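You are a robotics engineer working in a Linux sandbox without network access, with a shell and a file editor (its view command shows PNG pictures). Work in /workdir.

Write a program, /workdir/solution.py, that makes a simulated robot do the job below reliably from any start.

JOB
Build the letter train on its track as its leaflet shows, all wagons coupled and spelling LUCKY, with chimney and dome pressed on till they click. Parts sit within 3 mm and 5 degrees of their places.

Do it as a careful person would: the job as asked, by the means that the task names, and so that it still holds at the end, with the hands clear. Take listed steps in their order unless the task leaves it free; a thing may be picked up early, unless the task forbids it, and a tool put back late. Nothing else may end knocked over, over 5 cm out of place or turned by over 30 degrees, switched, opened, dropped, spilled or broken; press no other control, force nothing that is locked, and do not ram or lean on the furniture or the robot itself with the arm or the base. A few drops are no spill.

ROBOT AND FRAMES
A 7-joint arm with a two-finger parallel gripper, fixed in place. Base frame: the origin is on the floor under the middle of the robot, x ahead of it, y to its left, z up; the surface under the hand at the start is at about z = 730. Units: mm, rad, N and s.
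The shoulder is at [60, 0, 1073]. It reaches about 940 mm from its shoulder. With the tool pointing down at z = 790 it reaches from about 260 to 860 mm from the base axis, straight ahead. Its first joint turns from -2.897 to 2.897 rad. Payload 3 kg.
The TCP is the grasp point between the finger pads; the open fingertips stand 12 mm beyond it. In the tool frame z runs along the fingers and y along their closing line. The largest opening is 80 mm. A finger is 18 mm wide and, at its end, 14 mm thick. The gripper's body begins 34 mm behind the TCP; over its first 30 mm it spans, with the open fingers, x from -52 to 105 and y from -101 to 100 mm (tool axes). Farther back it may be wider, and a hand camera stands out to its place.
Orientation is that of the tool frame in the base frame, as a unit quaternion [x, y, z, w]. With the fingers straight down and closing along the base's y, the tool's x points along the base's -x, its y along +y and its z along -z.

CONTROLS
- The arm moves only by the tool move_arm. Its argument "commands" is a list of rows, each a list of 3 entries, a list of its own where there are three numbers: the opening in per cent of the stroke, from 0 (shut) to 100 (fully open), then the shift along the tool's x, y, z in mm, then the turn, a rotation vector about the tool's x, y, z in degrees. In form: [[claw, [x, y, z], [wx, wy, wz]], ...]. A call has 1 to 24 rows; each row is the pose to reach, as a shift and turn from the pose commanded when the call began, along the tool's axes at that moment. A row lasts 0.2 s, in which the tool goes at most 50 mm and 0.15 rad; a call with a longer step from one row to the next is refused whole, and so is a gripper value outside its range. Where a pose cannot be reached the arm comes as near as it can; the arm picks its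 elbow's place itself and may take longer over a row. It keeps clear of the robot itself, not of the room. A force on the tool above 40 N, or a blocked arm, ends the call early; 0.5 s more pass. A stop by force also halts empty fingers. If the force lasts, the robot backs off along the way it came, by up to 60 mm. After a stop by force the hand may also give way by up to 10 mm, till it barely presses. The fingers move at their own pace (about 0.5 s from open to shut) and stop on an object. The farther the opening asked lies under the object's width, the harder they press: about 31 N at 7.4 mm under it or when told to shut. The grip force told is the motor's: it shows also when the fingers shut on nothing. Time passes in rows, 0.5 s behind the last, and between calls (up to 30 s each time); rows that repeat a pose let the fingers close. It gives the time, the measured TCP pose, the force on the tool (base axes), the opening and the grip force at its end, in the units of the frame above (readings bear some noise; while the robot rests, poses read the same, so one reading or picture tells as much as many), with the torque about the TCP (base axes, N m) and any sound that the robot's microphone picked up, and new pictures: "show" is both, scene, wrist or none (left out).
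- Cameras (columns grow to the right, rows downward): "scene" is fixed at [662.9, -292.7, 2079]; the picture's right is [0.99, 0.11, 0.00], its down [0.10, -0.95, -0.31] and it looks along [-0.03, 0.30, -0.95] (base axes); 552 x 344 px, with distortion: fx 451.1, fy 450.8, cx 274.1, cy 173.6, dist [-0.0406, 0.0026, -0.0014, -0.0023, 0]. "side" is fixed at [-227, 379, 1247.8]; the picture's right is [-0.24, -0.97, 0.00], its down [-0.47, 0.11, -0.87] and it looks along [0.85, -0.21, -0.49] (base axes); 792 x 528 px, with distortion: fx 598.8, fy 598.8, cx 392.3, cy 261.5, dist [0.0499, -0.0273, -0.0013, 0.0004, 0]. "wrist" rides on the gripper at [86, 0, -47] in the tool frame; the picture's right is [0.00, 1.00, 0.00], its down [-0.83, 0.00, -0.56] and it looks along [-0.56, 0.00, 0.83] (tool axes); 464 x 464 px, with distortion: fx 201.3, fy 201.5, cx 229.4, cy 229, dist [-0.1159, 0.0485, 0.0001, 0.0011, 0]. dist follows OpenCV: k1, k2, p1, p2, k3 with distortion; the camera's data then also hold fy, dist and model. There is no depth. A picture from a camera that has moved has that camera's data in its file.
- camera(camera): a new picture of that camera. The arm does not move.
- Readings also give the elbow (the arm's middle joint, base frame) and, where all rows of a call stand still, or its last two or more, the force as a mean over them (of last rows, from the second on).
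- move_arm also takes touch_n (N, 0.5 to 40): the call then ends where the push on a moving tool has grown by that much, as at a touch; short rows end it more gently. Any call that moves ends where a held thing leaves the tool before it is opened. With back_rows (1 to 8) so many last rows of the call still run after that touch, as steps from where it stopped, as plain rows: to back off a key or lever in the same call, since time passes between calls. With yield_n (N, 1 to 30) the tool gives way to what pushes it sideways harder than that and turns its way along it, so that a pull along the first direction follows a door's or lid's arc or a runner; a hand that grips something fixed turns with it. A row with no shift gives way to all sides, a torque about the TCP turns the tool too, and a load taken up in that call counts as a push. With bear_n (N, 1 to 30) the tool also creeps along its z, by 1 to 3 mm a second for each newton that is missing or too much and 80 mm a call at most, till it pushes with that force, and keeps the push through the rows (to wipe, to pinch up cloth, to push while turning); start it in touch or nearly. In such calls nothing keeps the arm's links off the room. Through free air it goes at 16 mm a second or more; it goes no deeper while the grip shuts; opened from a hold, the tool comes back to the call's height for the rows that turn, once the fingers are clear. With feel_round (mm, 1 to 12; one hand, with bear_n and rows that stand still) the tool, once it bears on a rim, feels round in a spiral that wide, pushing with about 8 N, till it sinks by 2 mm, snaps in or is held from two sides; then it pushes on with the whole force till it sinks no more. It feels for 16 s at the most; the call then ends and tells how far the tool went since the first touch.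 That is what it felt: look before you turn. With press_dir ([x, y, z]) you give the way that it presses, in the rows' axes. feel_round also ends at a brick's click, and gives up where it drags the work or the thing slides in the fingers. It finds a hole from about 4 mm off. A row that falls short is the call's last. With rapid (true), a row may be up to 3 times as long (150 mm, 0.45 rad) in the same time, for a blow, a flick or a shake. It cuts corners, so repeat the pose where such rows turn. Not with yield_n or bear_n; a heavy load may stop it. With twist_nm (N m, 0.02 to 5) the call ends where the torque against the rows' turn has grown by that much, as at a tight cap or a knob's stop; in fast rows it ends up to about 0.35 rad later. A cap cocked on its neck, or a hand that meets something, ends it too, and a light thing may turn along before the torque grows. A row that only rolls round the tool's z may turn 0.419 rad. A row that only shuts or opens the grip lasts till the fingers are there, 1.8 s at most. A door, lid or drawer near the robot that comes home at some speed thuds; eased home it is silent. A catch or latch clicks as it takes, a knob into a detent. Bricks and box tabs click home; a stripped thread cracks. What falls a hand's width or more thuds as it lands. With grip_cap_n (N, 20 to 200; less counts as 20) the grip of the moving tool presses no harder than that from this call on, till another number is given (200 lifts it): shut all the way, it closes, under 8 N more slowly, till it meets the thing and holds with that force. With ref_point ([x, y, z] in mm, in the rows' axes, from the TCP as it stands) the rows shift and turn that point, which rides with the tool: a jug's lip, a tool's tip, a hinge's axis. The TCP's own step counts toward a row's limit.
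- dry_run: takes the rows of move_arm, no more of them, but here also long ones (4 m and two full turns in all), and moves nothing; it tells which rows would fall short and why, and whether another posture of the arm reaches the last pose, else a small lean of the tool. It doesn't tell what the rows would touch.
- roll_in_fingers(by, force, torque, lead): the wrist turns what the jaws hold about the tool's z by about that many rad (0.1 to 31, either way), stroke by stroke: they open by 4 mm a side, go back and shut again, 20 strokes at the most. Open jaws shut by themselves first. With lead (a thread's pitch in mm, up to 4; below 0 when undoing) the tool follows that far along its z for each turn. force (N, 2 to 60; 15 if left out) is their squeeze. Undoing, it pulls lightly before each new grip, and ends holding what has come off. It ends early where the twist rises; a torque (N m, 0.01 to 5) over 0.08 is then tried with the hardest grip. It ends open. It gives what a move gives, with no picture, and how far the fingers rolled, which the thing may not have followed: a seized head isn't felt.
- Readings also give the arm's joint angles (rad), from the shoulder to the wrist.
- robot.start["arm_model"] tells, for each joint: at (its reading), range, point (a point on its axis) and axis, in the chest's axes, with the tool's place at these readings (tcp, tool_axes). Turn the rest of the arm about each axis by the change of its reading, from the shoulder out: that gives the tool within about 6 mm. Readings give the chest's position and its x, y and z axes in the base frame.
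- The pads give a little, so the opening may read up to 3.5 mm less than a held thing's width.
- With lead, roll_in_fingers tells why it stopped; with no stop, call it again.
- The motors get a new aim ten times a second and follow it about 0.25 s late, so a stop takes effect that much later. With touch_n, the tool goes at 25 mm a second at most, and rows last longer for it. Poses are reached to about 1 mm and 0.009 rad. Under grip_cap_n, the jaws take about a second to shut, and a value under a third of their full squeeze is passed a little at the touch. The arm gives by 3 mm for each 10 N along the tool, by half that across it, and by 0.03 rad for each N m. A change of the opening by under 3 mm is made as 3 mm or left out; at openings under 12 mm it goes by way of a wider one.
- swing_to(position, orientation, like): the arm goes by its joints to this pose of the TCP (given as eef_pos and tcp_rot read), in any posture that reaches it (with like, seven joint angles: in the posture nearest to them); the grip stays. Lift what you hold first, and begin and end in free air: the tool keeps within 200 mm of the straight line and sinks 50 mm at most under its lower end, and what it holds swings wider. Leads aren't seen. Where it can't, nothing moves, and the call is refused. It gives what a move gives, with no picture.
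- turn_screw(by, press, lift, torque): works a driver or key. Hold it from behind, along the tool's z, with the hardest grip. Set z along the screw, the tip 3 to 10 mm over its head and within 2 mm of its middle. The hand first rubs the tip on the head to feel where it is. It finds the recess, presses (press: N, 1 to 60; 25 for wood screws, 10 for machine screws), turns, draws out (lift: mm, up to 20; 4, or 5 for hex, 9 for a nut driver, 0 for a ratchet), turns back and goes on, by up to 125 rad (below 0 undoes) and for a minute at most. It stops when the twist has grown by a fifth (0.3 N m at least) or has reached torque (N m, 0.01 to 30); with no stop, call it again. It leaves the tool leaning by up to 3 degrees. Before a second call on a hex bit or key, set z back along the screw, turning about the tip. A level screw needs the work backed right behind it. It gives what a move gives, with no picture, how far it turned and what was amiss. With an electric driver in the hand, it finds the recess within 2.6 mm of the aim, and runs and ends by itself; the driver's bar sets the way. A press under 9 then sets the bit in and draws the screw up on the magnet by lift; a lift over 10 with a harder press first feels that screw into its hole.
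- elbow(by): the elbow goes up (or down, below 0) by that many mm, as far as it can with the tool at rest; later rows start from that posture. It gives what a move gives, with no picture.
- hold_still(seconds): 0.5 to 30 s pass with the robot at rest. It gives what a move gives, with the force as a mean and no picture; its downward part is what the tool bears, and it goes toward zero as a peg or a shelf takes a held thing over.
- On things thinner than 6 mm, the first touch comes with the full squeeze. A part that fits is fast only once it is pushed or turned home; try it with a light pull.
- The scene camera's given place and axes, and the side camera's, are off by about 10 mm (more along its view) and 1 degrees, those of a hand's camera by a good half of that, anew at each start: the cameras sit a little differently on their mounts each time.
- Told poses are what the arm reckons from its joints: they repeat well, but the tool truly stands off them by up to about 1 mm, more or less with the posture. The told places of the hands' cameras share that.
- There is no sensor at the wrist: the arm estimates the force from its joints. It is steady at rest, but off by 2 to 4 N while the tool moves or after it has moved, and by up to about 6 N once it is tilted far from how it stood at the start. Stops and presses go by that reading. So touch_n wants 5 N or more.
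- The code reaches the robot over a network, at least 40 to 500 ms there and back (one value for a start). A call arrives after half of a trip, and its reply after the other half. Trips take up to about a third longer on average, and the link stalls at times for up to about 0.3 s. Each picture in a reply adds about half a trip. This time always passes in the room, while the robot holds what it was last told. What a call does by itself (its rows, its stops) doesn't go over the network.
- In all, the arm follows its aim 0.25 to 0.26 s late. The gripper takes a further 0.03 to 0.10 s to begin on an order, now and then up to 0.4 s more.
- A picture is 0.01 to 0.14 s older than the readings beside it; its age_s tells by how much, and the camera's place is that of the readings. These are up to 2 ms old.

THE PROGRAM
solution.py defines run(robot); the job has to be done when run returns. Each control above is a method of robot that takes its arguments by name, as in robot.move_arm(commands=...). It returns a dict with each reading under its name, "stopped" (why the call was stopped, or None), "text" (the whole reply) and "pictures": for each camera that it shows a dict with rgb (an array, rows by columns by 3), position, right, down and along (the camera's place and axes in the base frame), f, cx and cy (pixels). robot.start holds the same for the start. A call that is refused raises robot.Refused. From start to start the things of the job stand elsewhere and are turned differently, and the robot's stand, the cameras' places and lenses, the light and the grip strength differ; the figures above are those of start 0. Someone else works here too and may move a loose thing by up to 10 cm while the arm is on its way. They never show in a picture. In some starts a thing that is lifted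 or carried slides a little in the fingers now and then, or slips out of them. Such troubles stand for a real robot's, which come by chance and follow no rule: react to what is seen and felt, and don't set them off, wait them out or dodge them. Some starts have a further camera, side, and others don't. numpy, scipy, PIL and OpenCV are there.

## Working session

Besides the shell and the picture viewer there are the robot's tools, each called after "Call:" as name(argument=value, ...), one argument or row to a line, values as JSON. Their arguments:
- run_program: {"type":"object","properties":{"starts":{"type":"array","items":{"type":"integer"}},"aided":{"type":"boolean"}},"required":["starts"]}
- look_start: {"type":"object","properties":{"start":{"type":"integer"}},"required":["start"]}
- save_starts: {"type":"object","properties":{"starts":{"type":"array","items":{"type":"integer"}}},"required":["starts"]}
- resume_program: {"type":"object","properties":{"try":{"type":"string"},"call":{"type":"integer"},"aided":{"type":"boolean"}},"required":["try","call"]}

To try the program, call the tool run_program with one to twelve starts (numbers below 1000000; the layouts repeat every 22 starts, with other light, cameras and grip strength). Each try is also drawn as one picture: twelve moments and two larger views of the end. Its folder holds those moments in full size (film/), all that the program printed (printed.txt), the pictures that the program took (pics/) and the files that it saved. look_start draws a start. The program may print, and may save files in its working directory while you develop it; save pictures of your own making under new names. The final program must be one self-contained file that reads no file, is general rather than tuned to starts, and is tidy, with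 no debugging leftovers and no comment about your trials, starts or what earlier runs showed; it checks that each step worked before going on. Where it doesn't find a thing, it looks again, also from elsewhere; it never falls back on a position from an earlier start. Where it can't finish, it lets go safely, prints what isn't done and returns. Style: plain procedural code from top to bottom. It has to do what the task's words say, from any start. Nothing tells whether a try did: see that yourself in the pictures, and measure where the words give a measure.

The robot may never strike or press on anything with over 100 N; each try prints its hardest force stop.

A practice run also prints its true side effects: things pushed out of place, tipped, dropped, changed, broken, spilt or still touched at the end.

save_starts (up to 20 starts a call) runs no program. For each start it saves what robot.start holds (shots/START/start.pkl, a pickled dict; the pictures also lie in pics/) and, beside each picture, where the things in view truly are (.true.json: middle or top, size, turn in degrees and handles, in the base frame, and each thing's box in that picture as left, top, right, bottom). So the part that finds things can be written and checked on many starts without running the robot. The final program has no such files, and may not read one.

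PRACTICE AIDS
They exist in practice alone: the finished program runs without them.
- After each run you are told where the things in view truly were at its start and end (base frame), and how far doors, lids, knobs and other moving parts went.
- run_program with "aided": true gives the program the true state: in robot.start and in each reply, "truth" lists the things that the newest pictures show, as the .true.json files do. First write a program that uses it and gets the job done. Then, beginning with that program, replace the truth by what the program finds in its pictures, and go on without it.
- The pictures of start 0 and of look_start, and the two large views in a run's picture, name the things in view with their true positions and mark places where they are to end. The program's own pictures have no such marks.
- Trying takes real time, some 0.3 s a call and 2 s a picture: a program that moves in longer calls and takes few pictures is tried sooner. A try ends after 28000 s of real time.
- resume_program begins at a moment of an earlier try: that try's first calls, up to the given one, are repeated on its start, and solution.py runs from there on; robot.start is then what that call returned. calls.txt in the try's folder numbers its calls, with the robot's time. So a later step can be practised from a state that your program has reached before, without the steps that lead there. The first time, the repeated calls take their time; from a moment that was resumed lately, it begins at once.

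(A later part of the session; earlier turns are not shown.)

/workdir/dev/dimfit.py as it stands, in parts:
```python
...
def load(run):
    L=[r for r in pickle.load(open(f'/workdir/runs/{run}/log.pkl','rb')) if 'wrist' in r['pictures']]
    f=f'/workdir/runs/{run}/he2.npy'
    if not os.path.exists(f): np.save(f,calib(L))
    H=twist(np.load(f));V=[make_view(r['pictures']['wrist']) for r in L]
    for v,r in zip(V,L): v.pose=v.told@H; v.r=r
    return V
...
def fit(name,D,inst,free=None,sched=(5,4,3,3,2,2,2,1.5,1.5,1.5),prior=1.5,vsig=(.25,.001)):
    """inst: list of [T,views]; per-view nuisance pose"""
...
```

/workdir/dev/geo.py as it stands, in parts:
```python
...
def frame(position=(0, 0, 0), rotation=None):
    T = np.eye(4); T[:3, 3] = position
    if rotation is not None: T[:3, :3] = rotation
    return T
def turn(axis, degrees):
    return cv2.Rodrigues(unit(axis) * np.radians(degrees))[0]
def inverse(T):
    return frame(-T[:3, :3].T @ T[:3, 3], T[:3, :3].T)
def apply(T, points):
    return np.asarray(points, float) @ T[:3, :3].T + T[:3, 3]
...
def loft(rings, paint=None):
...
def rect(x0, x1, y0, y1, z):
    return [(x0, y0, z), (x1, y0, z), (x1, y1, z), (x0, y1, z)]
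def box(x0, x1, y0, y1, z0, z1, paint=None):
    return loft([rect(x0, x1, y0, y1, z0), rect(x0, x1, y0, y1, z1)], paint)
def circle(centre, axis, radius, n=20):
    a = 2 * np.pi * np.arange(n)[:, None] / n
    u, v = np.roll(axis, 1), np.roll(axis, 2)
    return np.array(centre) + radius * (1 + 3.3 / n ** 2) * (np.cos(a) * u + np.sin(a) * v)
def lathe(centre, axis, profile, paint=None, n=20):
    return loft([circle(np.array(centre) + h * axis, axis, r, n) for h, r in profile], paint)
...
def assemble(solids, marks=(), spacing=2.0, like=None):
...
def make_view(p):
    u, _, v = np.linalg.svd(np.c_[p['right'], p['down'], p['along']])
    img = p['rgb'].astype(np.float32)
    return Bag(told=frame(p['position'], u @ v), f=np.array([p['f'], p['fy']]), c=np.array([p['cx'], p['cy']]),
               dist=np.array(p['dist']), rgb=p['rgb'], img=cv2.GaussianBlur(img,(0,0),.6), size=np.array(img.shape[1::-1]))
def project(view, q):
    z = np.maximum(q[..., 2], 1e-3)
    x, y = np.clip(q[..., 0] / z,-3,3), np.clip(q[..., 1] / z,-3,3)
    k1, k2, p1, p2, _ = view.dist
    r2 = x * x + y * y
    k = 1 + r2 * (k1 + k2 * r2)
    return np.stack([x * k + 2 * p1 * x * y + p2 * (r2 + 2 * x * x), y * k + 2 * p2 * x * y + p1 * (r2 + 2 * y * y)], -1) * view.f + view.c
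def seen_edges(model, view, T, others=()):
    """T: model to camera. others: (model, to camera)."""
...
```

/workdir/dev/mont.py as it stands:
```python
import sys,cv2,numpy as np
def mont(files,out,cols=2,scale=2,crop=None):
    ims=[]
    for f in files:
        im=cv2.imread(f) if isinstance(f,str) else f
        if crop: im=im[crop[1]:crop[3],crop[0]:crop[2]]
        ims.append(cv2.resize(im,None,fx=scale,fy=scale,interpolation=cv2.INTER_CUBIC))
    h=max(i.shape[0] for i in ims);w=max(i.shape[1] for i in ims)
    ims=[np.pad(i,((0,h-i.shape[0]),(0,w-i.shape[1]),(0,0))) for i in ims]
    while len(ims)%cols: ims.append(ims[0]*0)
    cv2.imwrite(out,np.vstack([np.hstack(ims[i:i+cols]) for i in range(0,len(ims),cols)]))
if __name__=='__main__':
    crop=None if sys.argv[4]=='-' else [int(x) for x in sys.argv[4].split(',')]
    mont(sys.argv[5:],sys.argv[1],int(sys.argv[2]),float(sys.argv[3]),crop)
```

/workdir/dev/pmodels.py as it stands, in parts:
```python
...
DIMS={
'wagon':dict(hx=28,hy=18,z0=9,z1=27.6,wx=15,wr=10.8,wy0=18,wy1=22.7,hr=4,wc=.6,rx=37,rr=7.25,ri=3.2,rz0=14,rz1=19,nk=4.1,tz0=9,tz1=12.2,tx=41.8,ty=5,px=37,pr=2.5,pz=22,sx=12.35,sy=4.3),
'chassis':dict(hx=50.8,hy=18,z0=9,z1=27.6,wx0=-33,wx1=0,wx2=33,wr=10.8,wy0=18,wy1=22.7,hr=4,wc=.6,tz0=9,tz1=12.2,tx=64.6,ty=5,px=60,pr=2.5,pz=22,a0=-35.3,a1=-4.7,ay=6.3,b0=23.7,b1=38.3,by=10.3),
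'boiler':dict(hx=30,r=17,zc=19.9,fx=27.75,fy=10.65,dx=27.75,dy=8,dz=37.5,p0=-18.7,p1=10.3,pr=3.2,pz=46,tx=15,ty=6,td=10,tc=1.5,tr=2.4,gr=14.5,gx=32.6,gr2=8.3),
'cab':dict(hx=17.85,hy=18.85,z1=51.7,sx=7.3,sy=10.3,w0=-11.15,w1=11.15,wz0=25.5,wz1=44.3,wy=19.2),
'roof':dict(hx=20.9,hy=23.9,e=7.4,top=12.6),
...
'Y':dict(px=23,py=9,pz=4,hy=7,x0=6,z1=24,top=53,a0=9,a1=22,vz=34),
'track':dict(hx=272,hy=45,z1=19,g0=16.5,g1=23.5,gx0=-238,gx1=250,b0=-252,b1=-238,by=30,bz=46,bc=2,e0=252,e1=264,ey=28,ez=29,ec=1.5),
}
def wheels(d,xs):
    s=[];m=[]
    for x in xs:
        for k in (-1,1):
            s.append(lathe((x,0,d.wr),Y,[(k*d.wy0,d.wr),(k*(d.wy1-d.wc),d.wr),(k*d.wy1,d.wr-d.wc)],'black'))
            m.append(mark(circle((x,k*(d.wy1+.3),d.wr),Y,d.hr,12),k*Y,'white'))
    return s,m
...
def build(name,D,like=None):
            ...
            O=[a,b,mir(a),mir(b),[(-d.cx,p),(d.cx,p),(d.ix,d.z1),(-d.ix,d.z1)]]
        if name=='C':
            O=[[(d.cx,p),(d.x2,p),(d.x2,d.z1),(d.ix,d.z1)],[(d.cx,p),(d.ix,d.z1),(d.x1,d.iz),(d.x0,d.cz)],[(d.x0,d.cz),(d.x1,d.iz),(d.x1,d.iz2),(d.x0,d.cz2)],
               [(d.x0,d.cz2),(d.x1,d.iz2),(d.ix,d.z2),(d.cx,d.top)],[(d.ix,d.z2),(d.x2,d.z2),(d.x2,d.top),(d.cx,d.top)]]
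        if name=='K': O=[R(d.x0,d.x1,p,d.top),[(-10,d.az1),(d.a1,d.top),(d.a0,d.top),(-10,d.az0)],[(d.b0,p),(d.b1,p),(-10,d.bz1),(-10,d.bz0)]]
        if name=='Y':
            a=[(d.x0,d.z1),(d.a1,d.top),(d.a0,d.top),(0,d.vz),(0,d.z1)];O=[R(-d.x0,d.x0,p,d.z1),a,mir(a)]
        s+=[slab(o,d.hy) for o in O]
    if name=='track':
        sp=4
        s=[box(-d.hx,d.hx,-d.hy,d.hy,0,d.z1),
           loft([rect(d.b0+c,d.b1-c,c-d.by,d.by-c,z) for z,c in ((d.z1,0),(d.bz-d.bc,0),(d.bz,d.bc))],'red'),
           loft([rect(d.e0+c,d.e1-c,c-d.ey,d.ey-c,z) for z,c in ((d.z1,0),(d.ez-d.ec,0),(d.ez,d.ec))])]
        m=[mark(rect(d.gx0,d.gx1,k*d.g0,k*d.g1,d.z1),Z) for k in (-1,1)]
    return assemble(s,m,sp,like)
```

View /tmp/a.png

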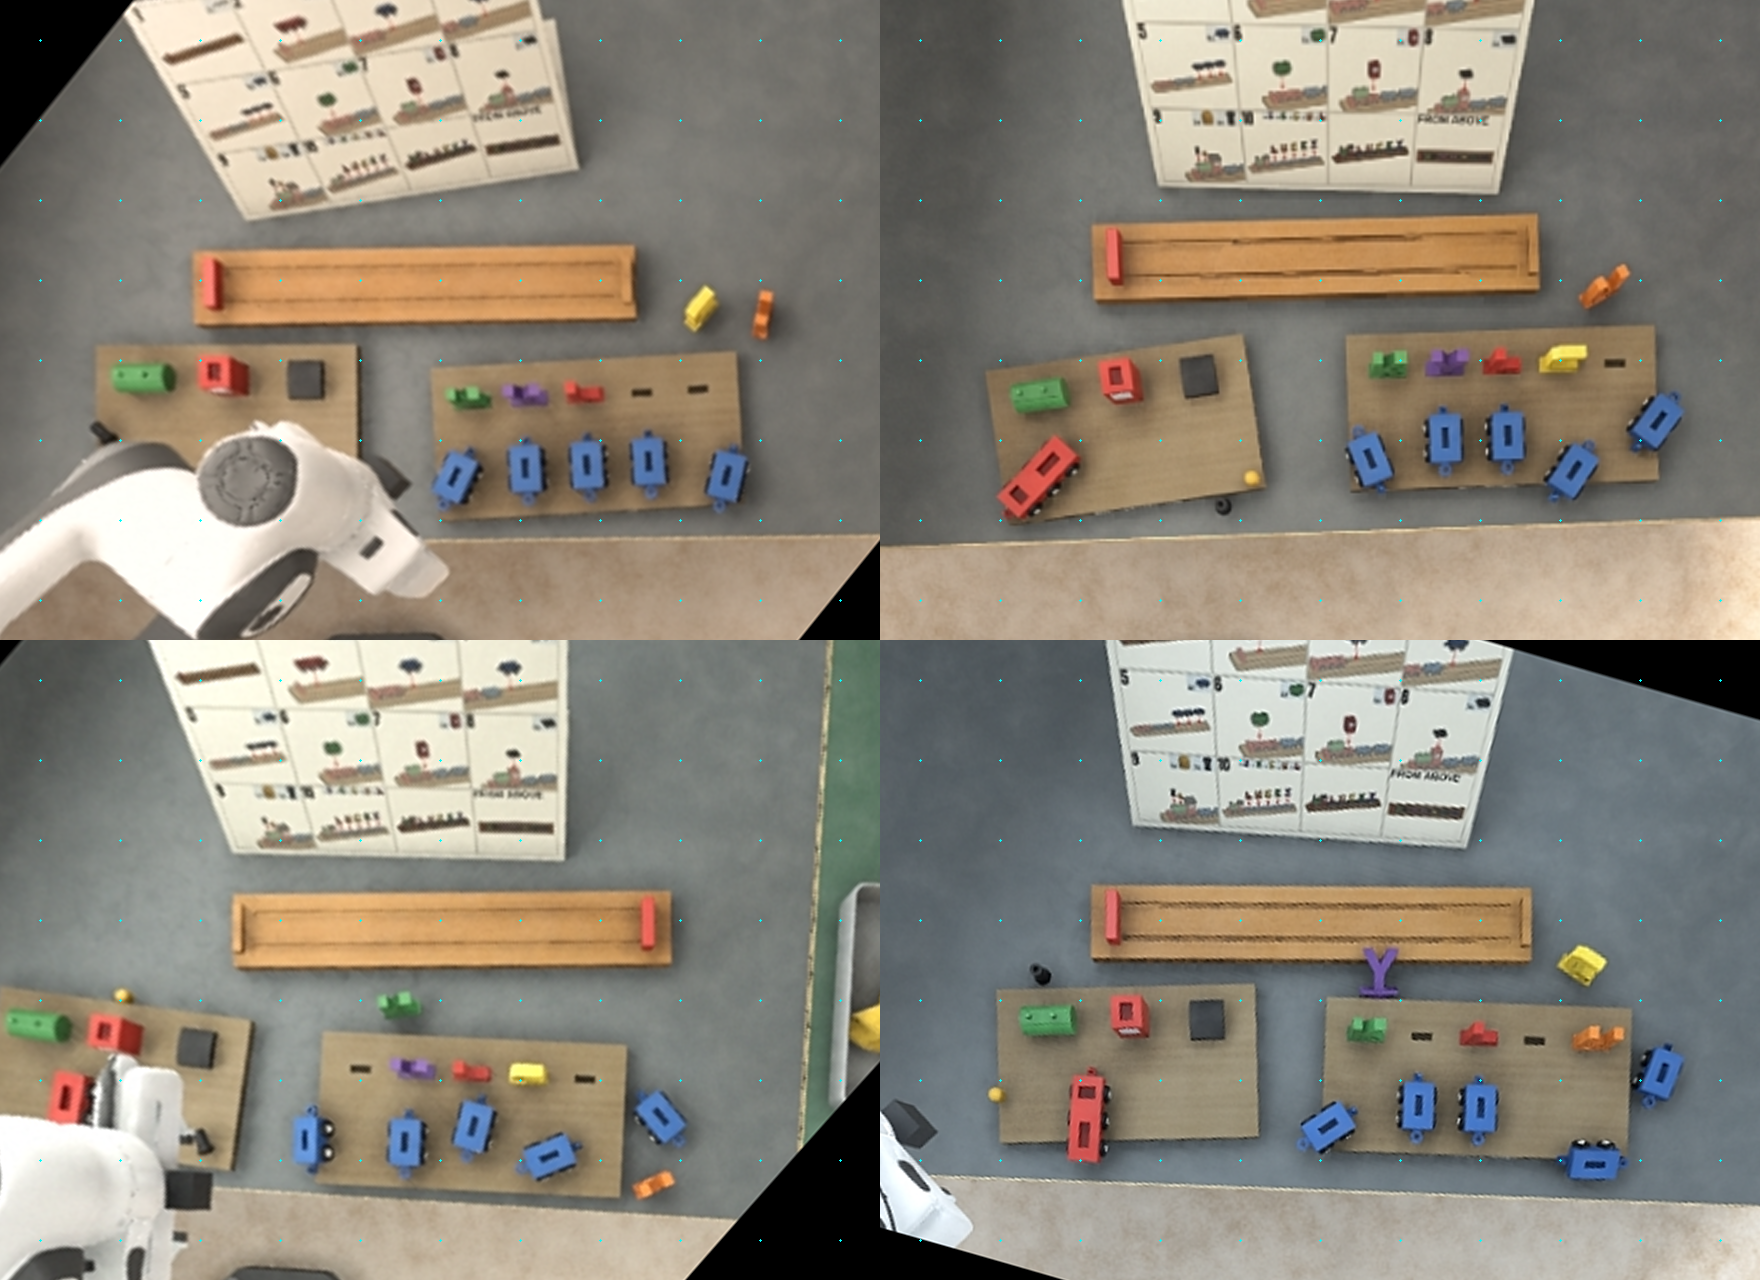

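```bash
cd /workdir/dev; python3 - <<'E'
s=open('pmodels.py').read()
s=s.replace("'track':dict(","'eboard':dict(hx=160,hy=95,z1=16),\n'lboard':dict(hx=190,hy=95,z1=16),\n'leaflet':dict(hx=215,ty=150,tz=260,by=190),\n'track':dict(")
s=s.replace("    if name=='track':","    if name in ('eboard','lboard'):\n        sp=5;s=[box(-d.hx,d.hx,-d.hy,d.hy,-d.z1,0)]\n    if name=='leaflet':\n        sp=6;s=[loft([[(x,0,0),(x,d.ty,d.tz),(x,d.ty+1,d.tz-1),(x,2,0)] for x in (-d.hx,d.hx)])]\n    if name=='track':")
open('pmodels.py','w').write(s)
E
cat > d8.py <<'E'
from dimfit import *
V=load('005_start0');V5=load('006_start5');V20=load('006_start20')
out=[]
def near(V,T,far=420):
    return [v for v in V if np.linalg.norm(v.pose[:3,3]-T[:3,3])<far][::2]
def at(c,yaw,off): return frame(c,turn(Z,yaw))@frame(off)
def show(name,D,inst,n=4):
    m=build(name,D)
    for T,vs in inst:
        for v in sorted(vs,key=lambda v:-len(seen_edges(m,v,inverse(v.pose)@T)[0]))[:n]:
            im=v.rgb[:,:,::-1].copy();U=inverse(v.pose)@T
            for p in project(v,apply(U,m.points[seen_edges(m,v,U)[0]])): cv2.circle(im,tuple(np.round(p*16).astype(int)),12,(255,255,0),-1,cv2.LINE_AA,4)
            out.append(im[::-1,::-1].copy())
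for name,ins in (('eboard',[(V,at((429,349,747),-45.2,(2,-53,0))),(V5,at((25,585,747),6.2,(2,-53,0)))]),('lboard',[(V,at((719.3,27.2,747),-42.3,(0,-53,0))),(V5,at((485,595,747),0,(0,-53,0))),(V20,at((658,113,747),-45,(0,-53,0)))])):
    inst=[[T,near(v,T)] for v,T in ins]
    D,_=fit(name,DIMS[name],inst,sched=(12,12,10,10,8,8,6,5,4,3,3,2,2),prior=5);show(name,D,inst,2)
    for (T,_),(v,T0) in zip(inst,ins): print((inverse(T)@T0@frame((0,53,0)))[:3,3].round(1))
a=np.array([555,493,730.]);b=np.array([912,254,730.]);T=frame((a+b)/2,turn(Z,np.degrees(np.arctan2(*(b-a)[1::-1]))))
print(apply(inverse(T),(984,378,996)))
DIMS['leaflet'].update(ty=143,tz=266)
inst=[[T,V[::2]]]
D,_=fit('leaflet',DIMS['leaflet'],inst,sched=(12,12,10,10,8,8,6,5,4,3,3,2,2),prior=5);show('leaflet',D,inst,2)
mont(out,'/tmp/a.png',4,1)
E
python3 d8.py
```

```text
eboard rms 0.26 nu 0.37 hx=160.10 hy=94.32 z1=15.78
   mid [394.  313.1 739.5] org z 747.37 ypr [-45.2  -0.1  -0.1]
   mid [ 30.8 534.4 739. ] org z 746.91 ypr [ 6.3 -0.2  0.2]
[ 1.2 50.1 -0.3]
[ 1.8 51.  -0.1]
lboard rms 0.22 nu 0.3 hx=189.93 hy=94.73 z1=16.50
   mid [684.8 -10.6 738.5] org z 746.8 ypr [-42.3   0.    0.1]
   mid [484.8 543.9 739.1] org z 747.31 ypr [ 0.  -0.   0.1]
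   mid [622.6  77.4 739. ] org z 747.29 ypr [-45.  -0.   0.]
[ 0.  51.2  0.1]
[ 0.2 51.1 -0.4]
[-0.1 50.2 -0.3]
[205.65569683 143.09519335 266.        ]
leaflet rms 0.3 nu 0.11 hx=215.53? ty=141.06? tz=262.60? by=190.00?
   mid [778.1 432.6 863.1] org z 733.35 ypr [-35.2   0.6  -1.2]
```

View /tmp/a.png

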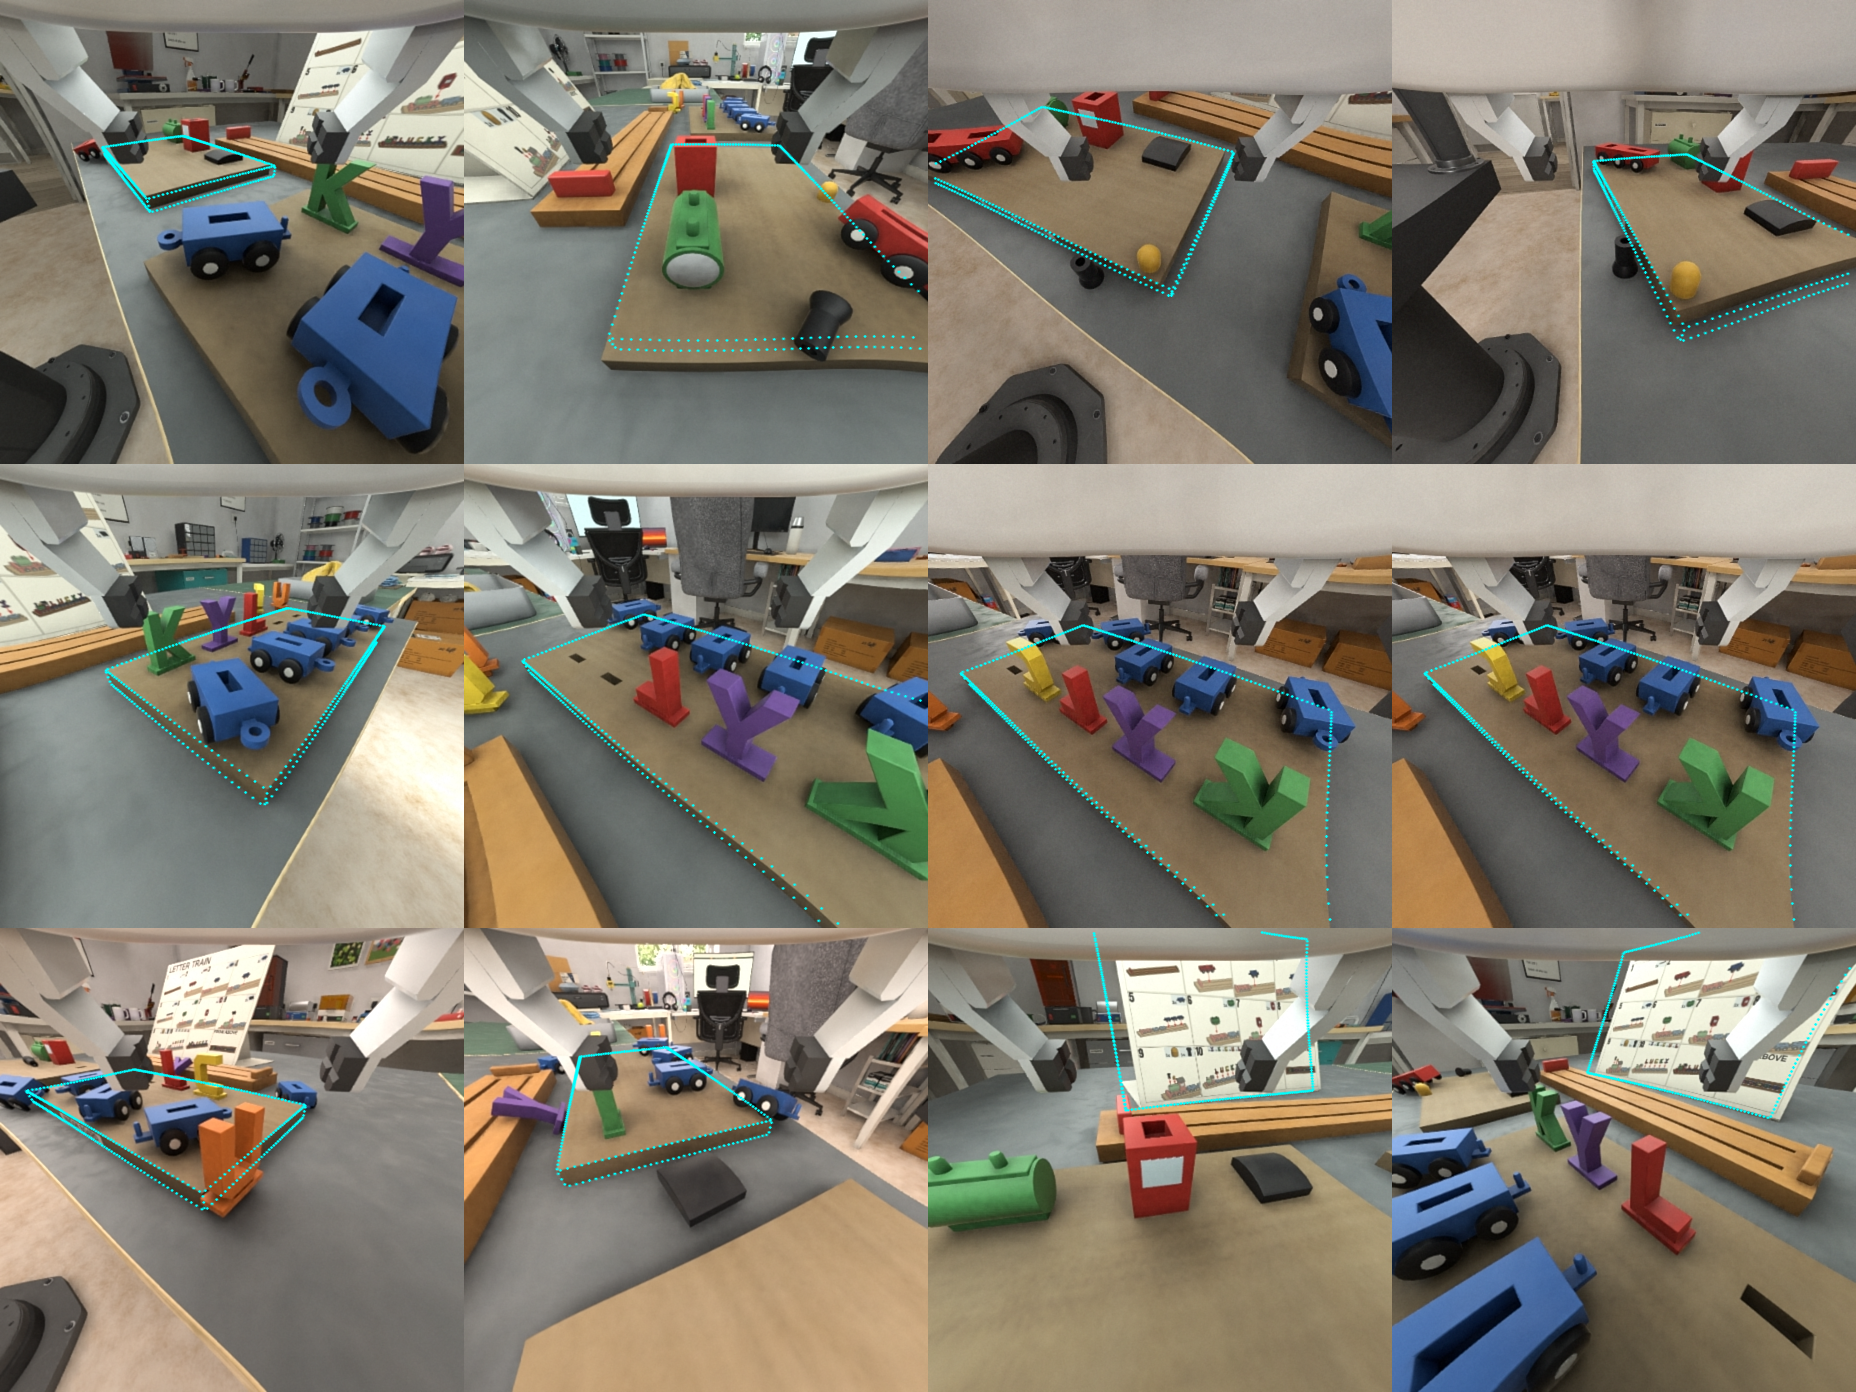

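```bash
cd /workdir/dev
cat > d9.py <<'E'
from dimfit import *
L=pickle.load(open('../runs/006_start13/log.pkl','rb'));out=[]
h=40
hand=assemble([loft([rect(-20,20,-101,100,-34),rect(-22,22,-102,101,-60),rect(-31,31,-102,101,-100)]),box(-52,-20,-17,17,-95,-48),box(68,105,-16,16,-75,-34),
 lathe((0,0,0),Z,[(-100,44),(-150,44)]),lathe((0,0,0),Z,[(-150,50),(-290,50)])]+[loft([rect(-9,9,k*h,k*(h+14),12),rect(-9,9,k*h,k*(h+14),-6),rect(-10.5,10.5,k*h,k*(h+27),-34)]) for k in (-1,1)],spacing=4)
for r in L[:3]:
    v=make_view(r['pictures']['side']);T=inverse(v.told)@frame(r['eef_pos'],Rotation.from_quat(r['tcp_rot']).as_matrix())
    c=project(v,apply(T,[(10,0,-110)]))[0];s=2.2
    M=np.array([[s,0,330-s*c[0]],[0,s,430-s*c[1]]]);im=cv2.warpAffine(v.rgb[:,:,::-1].copy(),M,(660,860),flags=cv2.INTER_CUBIC)
    for p in project(v,apply(T,hand.points[seen_edges(hand,v,T)[0]]))@M[:,:2].T+M[:,2]: cv2.circle(im,tuple(np.round(p*16).astype(int)),20,(255,0,255),-1,cv2.LINE_AA,4)
    out.append(im)
mont(out,'/tmp/a.png',3,.95)
print(pickle.load(open('../shots/0/start.pkl','rb'))['arm_model'])
E
python3 d9.py
```

```text
{'at': [0.0281, -0.3084, 0.0356, 2.57209, 0.01536, 0.87877, 0.05236], 'range': [[-2.86234, 2.86234], [-1.72788, 1.72788], [-2.86234, 2.86234], [0.10472, 3.03687], [-2.86234, 2.86234], [-0.57596, 3.12414], [-3.64774, 2.07694]], 'point': [[60.0, 0.0, 0.0], [60.0, 0.0, 0.0], [-35.9, -2.7, 301.1], [42.5, 2.4, 326.1], [390.1, 22.1, 144.3], [390.1, 22.1, 144.3], [477.9, 26.7, 37.2]], 'axis': [[0.0, 0.0, 1.0], [-0.0281, 0.9996, 0.0], [-0.3035, -0.0085, 0.9528], [-0.0619, 0.998, -0.0108], [0.7683, 0.0408, -0.6388], [-0.0522, 0.9986, 0.001], [-0.001, 0.0009, -1.0]], 'slides': [False, False, False, False, False, False, False], 'tcp': [477.8, 26.8, -62.8], 'tool_axes': [[-1.0, 0.0002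, 0.001], [0.0002, 1.0, 0.0009], [-0.001, 0.0009, -1.0]]}
```

View /tmp/a.png

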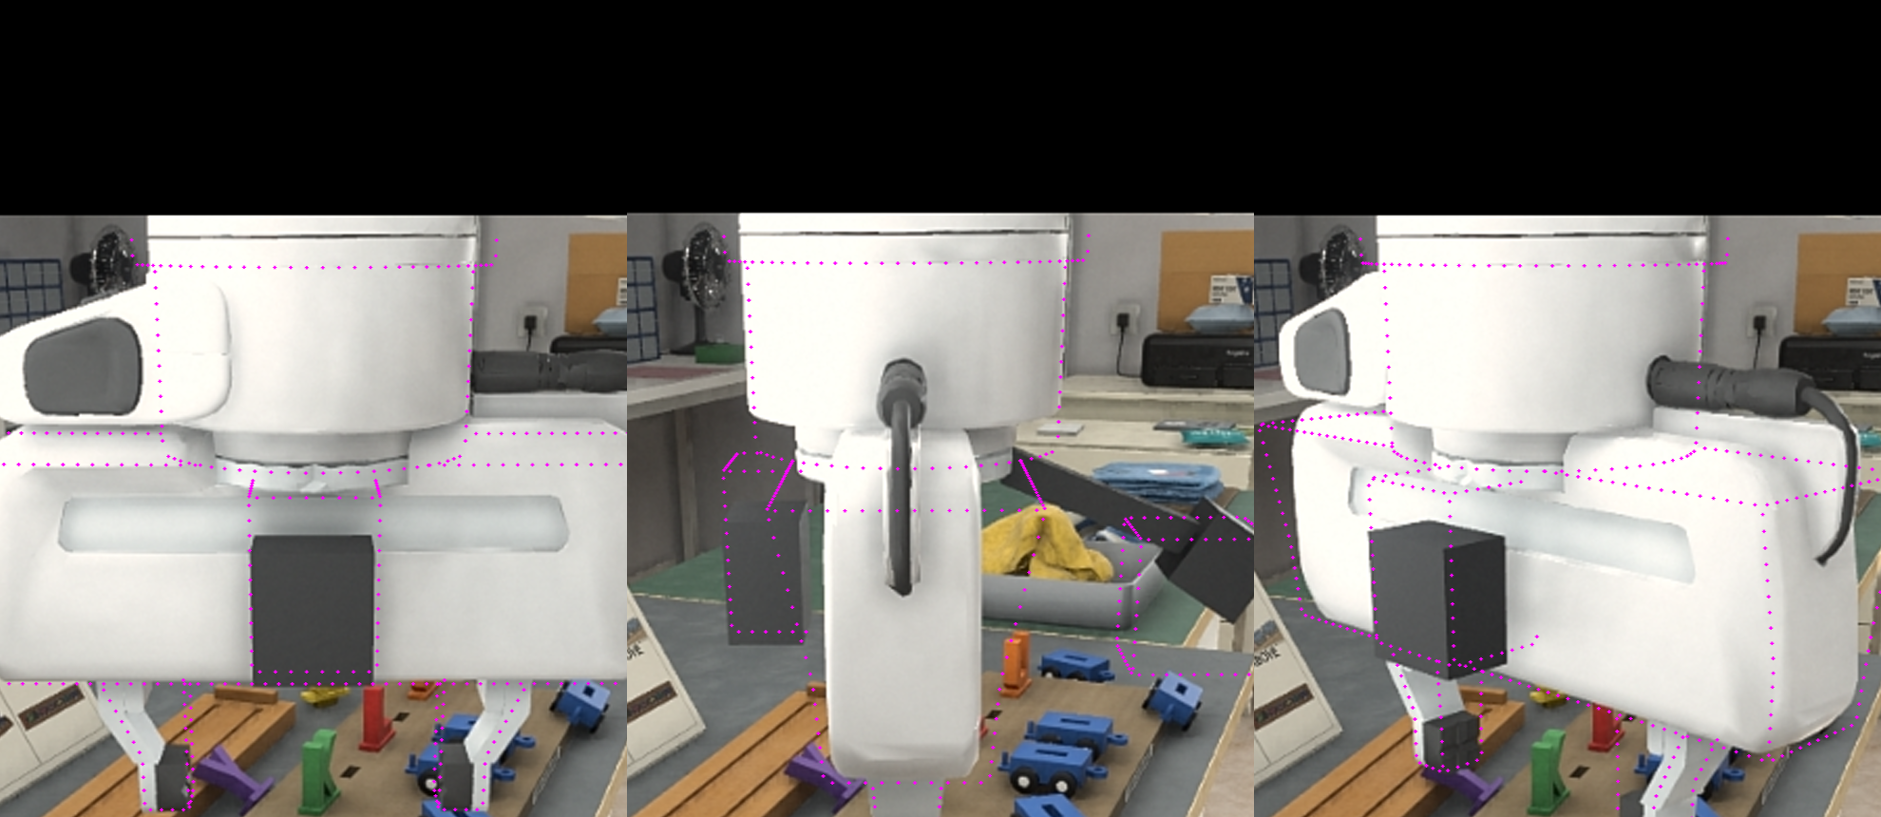

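```bash
mkdir -p /workdir/src; cd /workdir/src
cat > a_head.py <<'E'
"""Builds the letter train on its track.

Every thing on the table is found by fitting a solid model to the hand camera's
pictures. Each part is then gripped, seated and checked, in the leaflet's order.
Lengths are in mm, and poses are 4 x 4 matrices in the base frame.
"""
from types import SimpleNamespace as Bag

import cv2
import numpy as np
from scipy import ndimage
from scipy.spatial.transform import Rotation

X, Y, Z = np.eye(3)
TABLE = 730.0
BOARD_TOP = 17.0
DECK = 21.5
PAINTS = "table board wood pale black red orange yellow green blue purple".split()


# ---------------------------------------------------------------- frames

def unit(v):
    v = np.asarray(v, float)
    return v / np.maximum(np.linalg.norm(v, axis=-1, keepdims=True), 1e-12)


def length(v):
    return np.linalg.norm(v, axis=-1)


def frame(position=(0, 0, 0), rotation=np.eye(3)):
    """One pose, or a stack of poses where the arguments are stacks."""
    position, rotation = np.asarray(position, float), np.asarray(rotation, float)
    pose = np.zeros(np.broadcast_shapes(position.shape[:-1], rotation.shape[:-2]) + (4, 4))
    pose[..., :3, :3], pose[..., :3, 3], pose[..., 3, 3] = rotation, position, 1
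    return pose


def rotation_of(vector):
    vector = np.array(vector, float)
    return Rotation.from_rotvec(vector.reshape(-1, 3)).as_matrix().reshape(vector.shape + (3,))


def vector_of(rotation):
    vectors = Rotation.from_matrix(np.array(rotation).reshape(-1, 3, 3)).as_rotvec()
    return vectors.reshape(rotation.shape[:-1])


def turn(axis, degrees):
    return rotation_of(np.radians(degrees)[..., None] * unit(axis))


def twist(step):
    return frame(step[..., :3], rotation_of(step[..., 3:]))


def untwist(pose):
    return np.concatenate([pose[..., :3, 3], vector_of(pose[..., :3, :3])], -1)


def inverse(pose):
    back = np.swapaxes(pose[..., :3, :3], -1, -2)
    return frame(-(back @ pose[..., :3, 3:])[..., 0], back)


def apply(pose, points):
    points = np.asarray(points, float)
    moved = np.atleast_2d(points) @ np.swapaxes(pose[..., :3, :3], -1, -2) + pose[..., None, :3, 3]
    return moved[..., 0, :] if points.ndim == 1 else moved


def shifted(pose, by):
    return frame(pose[..., :3, 3] + by, pose[..., :3, :3])


def gap(a, b):
    """Distance and angle in degrees between poses."""
    trace = (a[..., :3, :3] * b[..., :3, :3]).sum((-1, -2))
    return length(a[..., :3, 3] - b[..., :3, 3]), np.degrees(np.arccos(np.clip((trace - 1) / 2, -1, 1)))


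def grid(*ranges):
    return np.stack(np.meshgrid(*ranges, indexing="ij"), -1).reshape(-1, len(ranges)).astype(float)


E
cat > b_models.py <<'E'
# ---------------------------------------------------------------- solid models

def loft(rings, paint=None):
    """The convex solid through a series of outlines."""
    rings = np.array(rings, float)
    levels, count = rings.shape[:2]
    following = np.roll(rings, -1, 1)
    walls = unit(np.cross(following[1:] - rings[:-1], rings[1:] - following[:-1]))
    caps = unit(np.cross(rings, following).sum(1)[[0, -1]])
    normals = np.vstack([caps[:1], walls.reshape(-1, 3), caps[1:]])
    anchors = np.vstack([rings[0, :1], rings[:-1].reshape(-1, 3), rings[-1, :1]])
    normals *= np.sign(((anchors - rings.mean((0, 1))) * normals).sum(1))[:, None]
    walls = normals[1:-1].reshape(levels - 1, count, 3)
    bands = np.concatenate([np.tile(normals[0], (1, count, 1)), walls, np.tile(normals[-1], (1, count, 1))])
    around = np.stack([rings, following, bands[:-1], bands[1:]], 2).reshape(-1, 4, 3)
    along = np.stack([rings[:-1], rings[1:], walls, np.roll(walls, 1, 1)], 2).reshape(-1, 4, 3)
    return Bag(corners=rings.reshape(-1, 3), planes=np.c_[normals, -(normals * anchors).sum(1)],
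               edges=np.vstack([around, along]), paint=paint, flat=False)


def rect(x0, x1, y0, y1, z):
    return [(x0, y0, z), (x1, y0, z), (x1, y1, z), (x0, y1, z)]


def box(x0, x1, y0, y1, z0, z1, paint=None):
    return loft([rect(x0, x1, y0, y1, z0), rect(x0, x1, y0, y1, z1)], paint)


def circle(centre, axis, radius, count=12):
    angle = 2 * np.pi * np.arange(count)[:, None] / count
    spokes = np.cos(angle) * np.roll(axis, 1) + np.sin(angle) * np.roll(axis, 2)
    return np.array(centre) + radius * (1 + 3.3 / count ** 2) * spokes


def lathe(centre, axis, profile, paint=None, count=20):
    return loft([circle(centre + height * axis, axis, radius, count) for height, radius in profile], paint)


def patch(outline, normal, paint):
    """A mark on a face: a window, a hub, or the mouth of a hole."""
    outline = np.array(outline, float)
    solid = loft([outline - .02 * normal, outline + .02 * normal], paint)
    normals = np.tile(normal, (len(outline), 1))
    solid.edges, solid.flat = np.stack([outline, np.roll(outline, -1, 0), normals, normals], 1), True
    return solid


def tenon(x, y, depth):
    return loft([rect(1.5 - x, x - 1.5, 1.5 - y, y - 1.5, -depth), rect(-x, x, -y, y, 2.4 - depth),
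                 rect(-x, x, -y, y, 0)])


def peg(x, radius, foot, top):
    return lathe((x, 0, 0), Z, [(foot, radius), (top - 1, radius), (top, radius - .8)], count=16)


def depth_outside(model, points):
    """About how far each point lies outside the model; negative within it."""
    beyond = points @ model.planes[:, :3].T + model.planes[:, 3]
    return np.maximum.reduceat(beyond, model.starts, axis=-1).min(-1)


def cast(model, origins, rays):
    """How far along each ray the model begins (inf at a miss), and at which of its planes."""
    normals = model.planes[:, :3].astype(np.float32)
    beyond = np.atleast_2d(origins).astype(np.float32) @ normals.T + model.planes[:, 3].astype(np.float32)
    rate = np.atleast_2d(rays).astype(np.float32) @ normals.T
    rate[np.abs(rate) < 1e-6] = 1e-6
    crossing = -beyond / rate
    entries = np.where(rate < 0, crossing, -1e9)
    enter = np.maximum.reduceat(entries, model.starts, axis=1)
    leave = np.minimum.reduceat(np.where(rate > 0, crossing, 1e9), model.starts, axis=1)
    depth = np.where((enter < leave) & (leave > 0), enter, np.inf).min(1)
    return depth, (entries == depth[:, None]).argmax(1)


def sample_skin(model, spacing):
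    """Evenly spread points on the model, with their normals, paints and areas."""
    found = []
    for axis in range(3):
        counts = np.ceil((model.high - model.low) / spacing).astype(int)
        counts[axis] = 1
        cells = (model.high - model.low) / counts
        origins = model.low + (grid(*map(np.arange, counts)) + .5) * cells
        for way in (np.eye(3)[axis], -np.eye(3)[axis]):
            depth, plane = cast(model, origins - 600 * way, way)
            normals = model.planes[plane, :3]
            keep = np.isfinite(depth) & (np.abs(normals).argmax(1) == axis)
            found.append(((origins[keep] + (depth[keep, None] - 600) * way), normals[keep],
                          model.paints[plane[keep]], cells.prod() / cells[axis] / np.abs(normals[keep, axis])))
    return Bag(**dict(zip(("points", "normals", "paints", "areas"), map(np.concatenate, zip(*found)))))


def sample_edges(model, solids, spacing):
    """Points on the edges that can show in a picture, with the normals on either side."""
    edges = np.vstack([solid.edges for solid in solids])
    flat = np.concatenate([[solid.flat] * len(solid.edges) for solid in solids])
    span = length(edges[:, 1] - edges[:, 0])
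    counts = np.maximum(np.round(span / spacing), 1).astype(int)
    which = np.repeat(np.arange(len(edges)), counts)
    part = np.concatenate([(np.arange(count) + .5) / count for count in counts])[:, None]
    start, end, left, right = edges[which].transpose(1, 0, 2)
    points, tangents = start + part * (end - start), unit(end - start)
    across = np.cross(tangents, left)
    buried = sum(depth_outside(model, points + .15 * (np.cos(a) * left + np.sin(a) * across)) < 0
                 for a in (np.arange(12) + .37) * np.pi / 6)
    sharp = (left * right).sum(1) < .87
    keep = np.where(flat[which], buried < 9, np.where(sharp, (buried != 6) & (buried < 11), buried <= 6))
    return Bag(points=points[keep], tangents=tangents[keep], left=left[keep], right=right[keep],
               sharp=(sharp | flat[which])[keep], share=(span / counts)[which][keep])


def assemble(paint, solids, spacing=2.0, twins=(0,)):
    """A model of several solids. twins are the turns about z that leave it the same."""
    corners = np.vstack([solid.corners for solid in solids])
    model = Bag(paint=PAINTS.index(paint), corners=corners, low=corners.min(0), high=corners.max(0),
                planes=np.vstack([solid.planes for solid in solids]), hulls=[solid.corners for solid in solids],
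                starts=np.cumsum([0] + [len(solid.planes) for solid in solids[:-1]]),
                paints=np.concatenate([[PAINTS.index(s.paint or paint)] * len(s.planes) for s in solids]),
                twins=frame(rotation=turn(Z, np.array(twins))), round=len(twins) > 2)
    model.middle = (model.low + model.high) / 2
    model.radius = length(corners - model.middle).max()
    model.edges = sample_edges(model, solids, spacing)
    model.skin = sample_skin(model, 1.8)
    model.probes = sample_skin(model, np.sqrt(model.skin.areas.sum() / 420))
    return model


def running_gear(half, axles):
    """Body, wheels and coupling pin of a vehicle; x points to the rear, and z = 0 is under the wheels."""
    solids = [box(-half, half, -18, 18, 9, 27.7), box(half, half + 13.8, -5, 5, 9, 12.2), peg(half + 9, 2.5, 12.2, 22)]
    for x, side in grid(axles, (-1, 1)):
        solids.append(lathe((x, 0, 10.9), side * Y, [(18, 10.8), (22.1, 10.8), (22.7, 10.2)], "black"))
        solids.append(patch(circle((x, side * 22.7, 10.9), Y, 4), side * Y, "pale"))
    return solids


def letter(paint, outlines, twins=(0,)):
    """A letter on its foot plate; it reads from -y, and z = 0 is under the plate."""
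    strokes = [loft([[(x, y, z) for x, z in outline] for y in (-6.87, 6.87)]) for outline in outlines]
    return assemble(paint, [box(-23, 23, -9, 9, 0, 4.5), tenon(12, 4, 10)] + strokes, twins=twins)


def make_models():
    def bar(x0, x1, z0, z1):
        return [(x0, z0), (x1, z0), (x1, z1), (x0, z1)]

    def mirrored(outlines):
        return outlines + [[(-x, z) for x, z in outline] for outline in outlines]

    def board(half, slots):
        mouths = [patch(rect(x - dx, x + dx, 51 - dy, 51 + dy, BOARD_TOP), Z, "black") for x, dx, dy in slots]
        return assemble("board", [box(-half, half, -95, 95, 0, BOARD_TOP)] + mouths, 5)

    top, any_turn = 52.6, np.arange(0, 360, 15)
    mouth = patch(circle((0, 0, 0), Z, 3.5), -Z, "black")
    arch = [(-23.9, 0)] + [(23.9 * y, 12.6 - 5.2 * y * y) for y in np.linspace(-1, 1, 11)] + [(23.9, 0)]
    crown = [(11.4 + 8 * np.sin(a), 8.5 * np.cos(a) ** .86) for a in np.radians([0, 20, 40, 60, 80])]
    return {
        "track": assemble("wood", [
            box(-271.8, 271.8, -45, 45, 1.8, DECK), box(-248.4, -235.3, -29.6, 29.6, DECK, 44.9, "red"),
            box(257, 268.5, -29.5, 29.5, DECK, 32.7), patch(rect(-235.3, 245.8, 17, 24, DECK), Z, "wood"),
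            patch(rect(-235.3, 245.8, -24, -17, DECK), Z, "wood")], 4),
        "engine board": board(160, [(-92, 15.3, 6.3), (10, 7.3, 10.3), (99, 7.3, 10.3)]),
        "letter board": board(190, [(x, 12.3, 4.3) for x in range(-140, 141, 70)]),
        "leaflet": assemble("pale", [loft([[(x, 0, 0), (x, 141, 263), (x, 143, 262), (x, 2.5, 0)]
                                           for x in (-212, 212)])], 6),
        "chassis": assemble("red", running_gear(50.9, (-33, 0, 33)) + [
            patch(rect(-35.3, -4.7, -6.3, 6.3, 27.7), Z, "red"),
            patch(rect(23.7, 38.3, -10.3, 10.3, 27.7), Z, "red")]),
        "wagon": assemble("blue", running_gear(28, (-15, 15)) + [
            lathe((-37, 0, 0), Z, [(14, 7.25), (19, 7.25)]), box(-32, -28, -4.1, 4.1, 14, 19),
            patch(circle((-37, 0, 19), Z, 3.2), Z, "blue"), patch(rect(-12.3, 12.3, -4.3, 4.3, 27.7), Z, "blue")]),
        "boiler": assemble("green", [
            lathe((0, 0, 19.9), X, [(-30, 17), (30, 17)], count=32), box(-27.75, 27.75, -10.65, 10.65, 0, 10),
            box(-27.75, 27.75, -8, 8, 28, 37.5), peg(-18.7, 3.2, 37.5, 46), peg(10.3, 3.2, 37.5, 46),
            lathe((0, 0, 19.9), X, [(-30, 14.5), (-31, 14.5), (-32.6, 8.3)], "pale", 24), tenon(15, 6, 10)]),
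        "cab": assemble("red", [
            box(-17.85, 17.85, -18.85, 18.85, 0, 51.7), tenon(7, 10, 10),
            patch(rect(-7.3, 7.3, -10.3, 10.3, 51.7), Z, "red")] + [
            patch([(x, side * 18.85, z) for x, z in bar(-11.2, 11.2, 25.5, 44.3)], side * Y, "pale")
            for side in (-1, 1)], twins=(0, 180)),
        "roof": assemble("black", [loft([[(x, y, z) for y, z in arch] for x in (-20.9, 20.9)]), tenon(7, 10, 8)],
                         twins=(0, 180)),
        "chimney": assemble("black", [
            lathe((0, 0, 0), Z, [(0, 7.35), (19, 7.35)], count=24),
            lathe((0, 0, 0), Z, [(19, 7.35), (26.7, 10.3), (29, 10.3)], count=24), mouth], 1.5, any_turn),
        "dome": assemble("yellow", [lathe((0, 0, 0), Z, [(0, 8.5)] + crown, count=24), mouth], 1.5, any_turn),
        "L": letter("red", [bar(-16.7, -5.1, 4.5, top), bar(-5.1, 18.9, 4.5, 15.3)]),
        "U": letter("orange", [[(-12, 4.5), (12, 4.5), (6, 15.6), (-6, 15.6)]] + mirrored([
            [(9.1, 18.7), (19.9, 12.7), (19.9, top), (9.1, top)],
            [(6, 15.6), (12, 4.5), (19.9, 12.7), (9.1, 18.7)]]), (0, 180)),
        "C": letter("yellow", [
            [(-11, 4.5), (19, 4.5), (19, 15.3), (-5, 15.3)], [(-11, 4.5), (-5, 15.3), (-8, 18.3), (-19, 12.5)],
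            [(-19, 12.5), (-8, 18.3), (-8, 38.9), (-19, 44.6)], [(-19, 44.6), (-8, 38.9), (-5, 41.9), (-11, top)],
            [(-5, 41.9), (19, 41.9), (19, top), (-11, top)]]),
        "K": letter("green", [bar(-18.7, -8.1, 4.5, top), [(-10, 15.4), (19.7, top), (5.9, top), (-10, 31.5)],
                              [(7.7, 4.5), (22.7, 4.5), (-10, 37.8), (-10, 24.8)]]),
        "Y": letter("purple", [bar(-5.8, 5.8, 4.5, 24.8)] + mirrored([
            [(5.8, 24.8), (21.8, top), (9, top), (0, 35.2), (0, 24.8)]]), (0, 180)),
    }


E
cat a_head.py b_models.py > /tmp/t.py; cat >> /tmp/t.py <<'E'
import time;t=time.time();M=make_models();print(time.time()-t)
for k,m in M.items(): print(k,len(m.planes),len(m.edges.points),len(m.skin.points),len(m.probes.points),(m.high-m.low).round(1),round(m.skin.areas.sum()))
E
python3 /tmp/t.py
```

```text
0.26166439056396484
track 30 1316 39030 482 [543.6  90.   43.1] 126391
engine board 24 466 43416 454 [320. 190.  17.] 138960
letter board 36 538 51304 460 [380. 190.  17.] 163803
leaflet 6 488 70034 400 [424. 143. 263.] 255130
chassis 394 1715 4796 446 [115.6  45.4  27.7] 15074
wagon 318 1293 3135 449 [86.1 45.4 27.7] 9942
boiler 174 1534 3087 430 [62.6 34.1 56. ] 10318
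cab 34 486 3408 504 [35.7 37.7 61.7] 10824
roof 25 497 1966 454 [41.8 47.8 20.6] 6097
chimney 90 684 604 468 [20.7 20.7 29. ] 1964
dome 136 540 404 404 [17.1 17.1 19.3] 1348
L 28 458 1768 416 [46.  18.  62.6] 5651
U 46 610 1976 450 [46.  18.  62.6] 6409
C 46 600 1916 418 [46.  18.  62.6] 6258
K 34 544 1924 425 [46.  18.  62.6] 6379
Y 36 498 1716 406 [46.  18.  62.6] 5612
```

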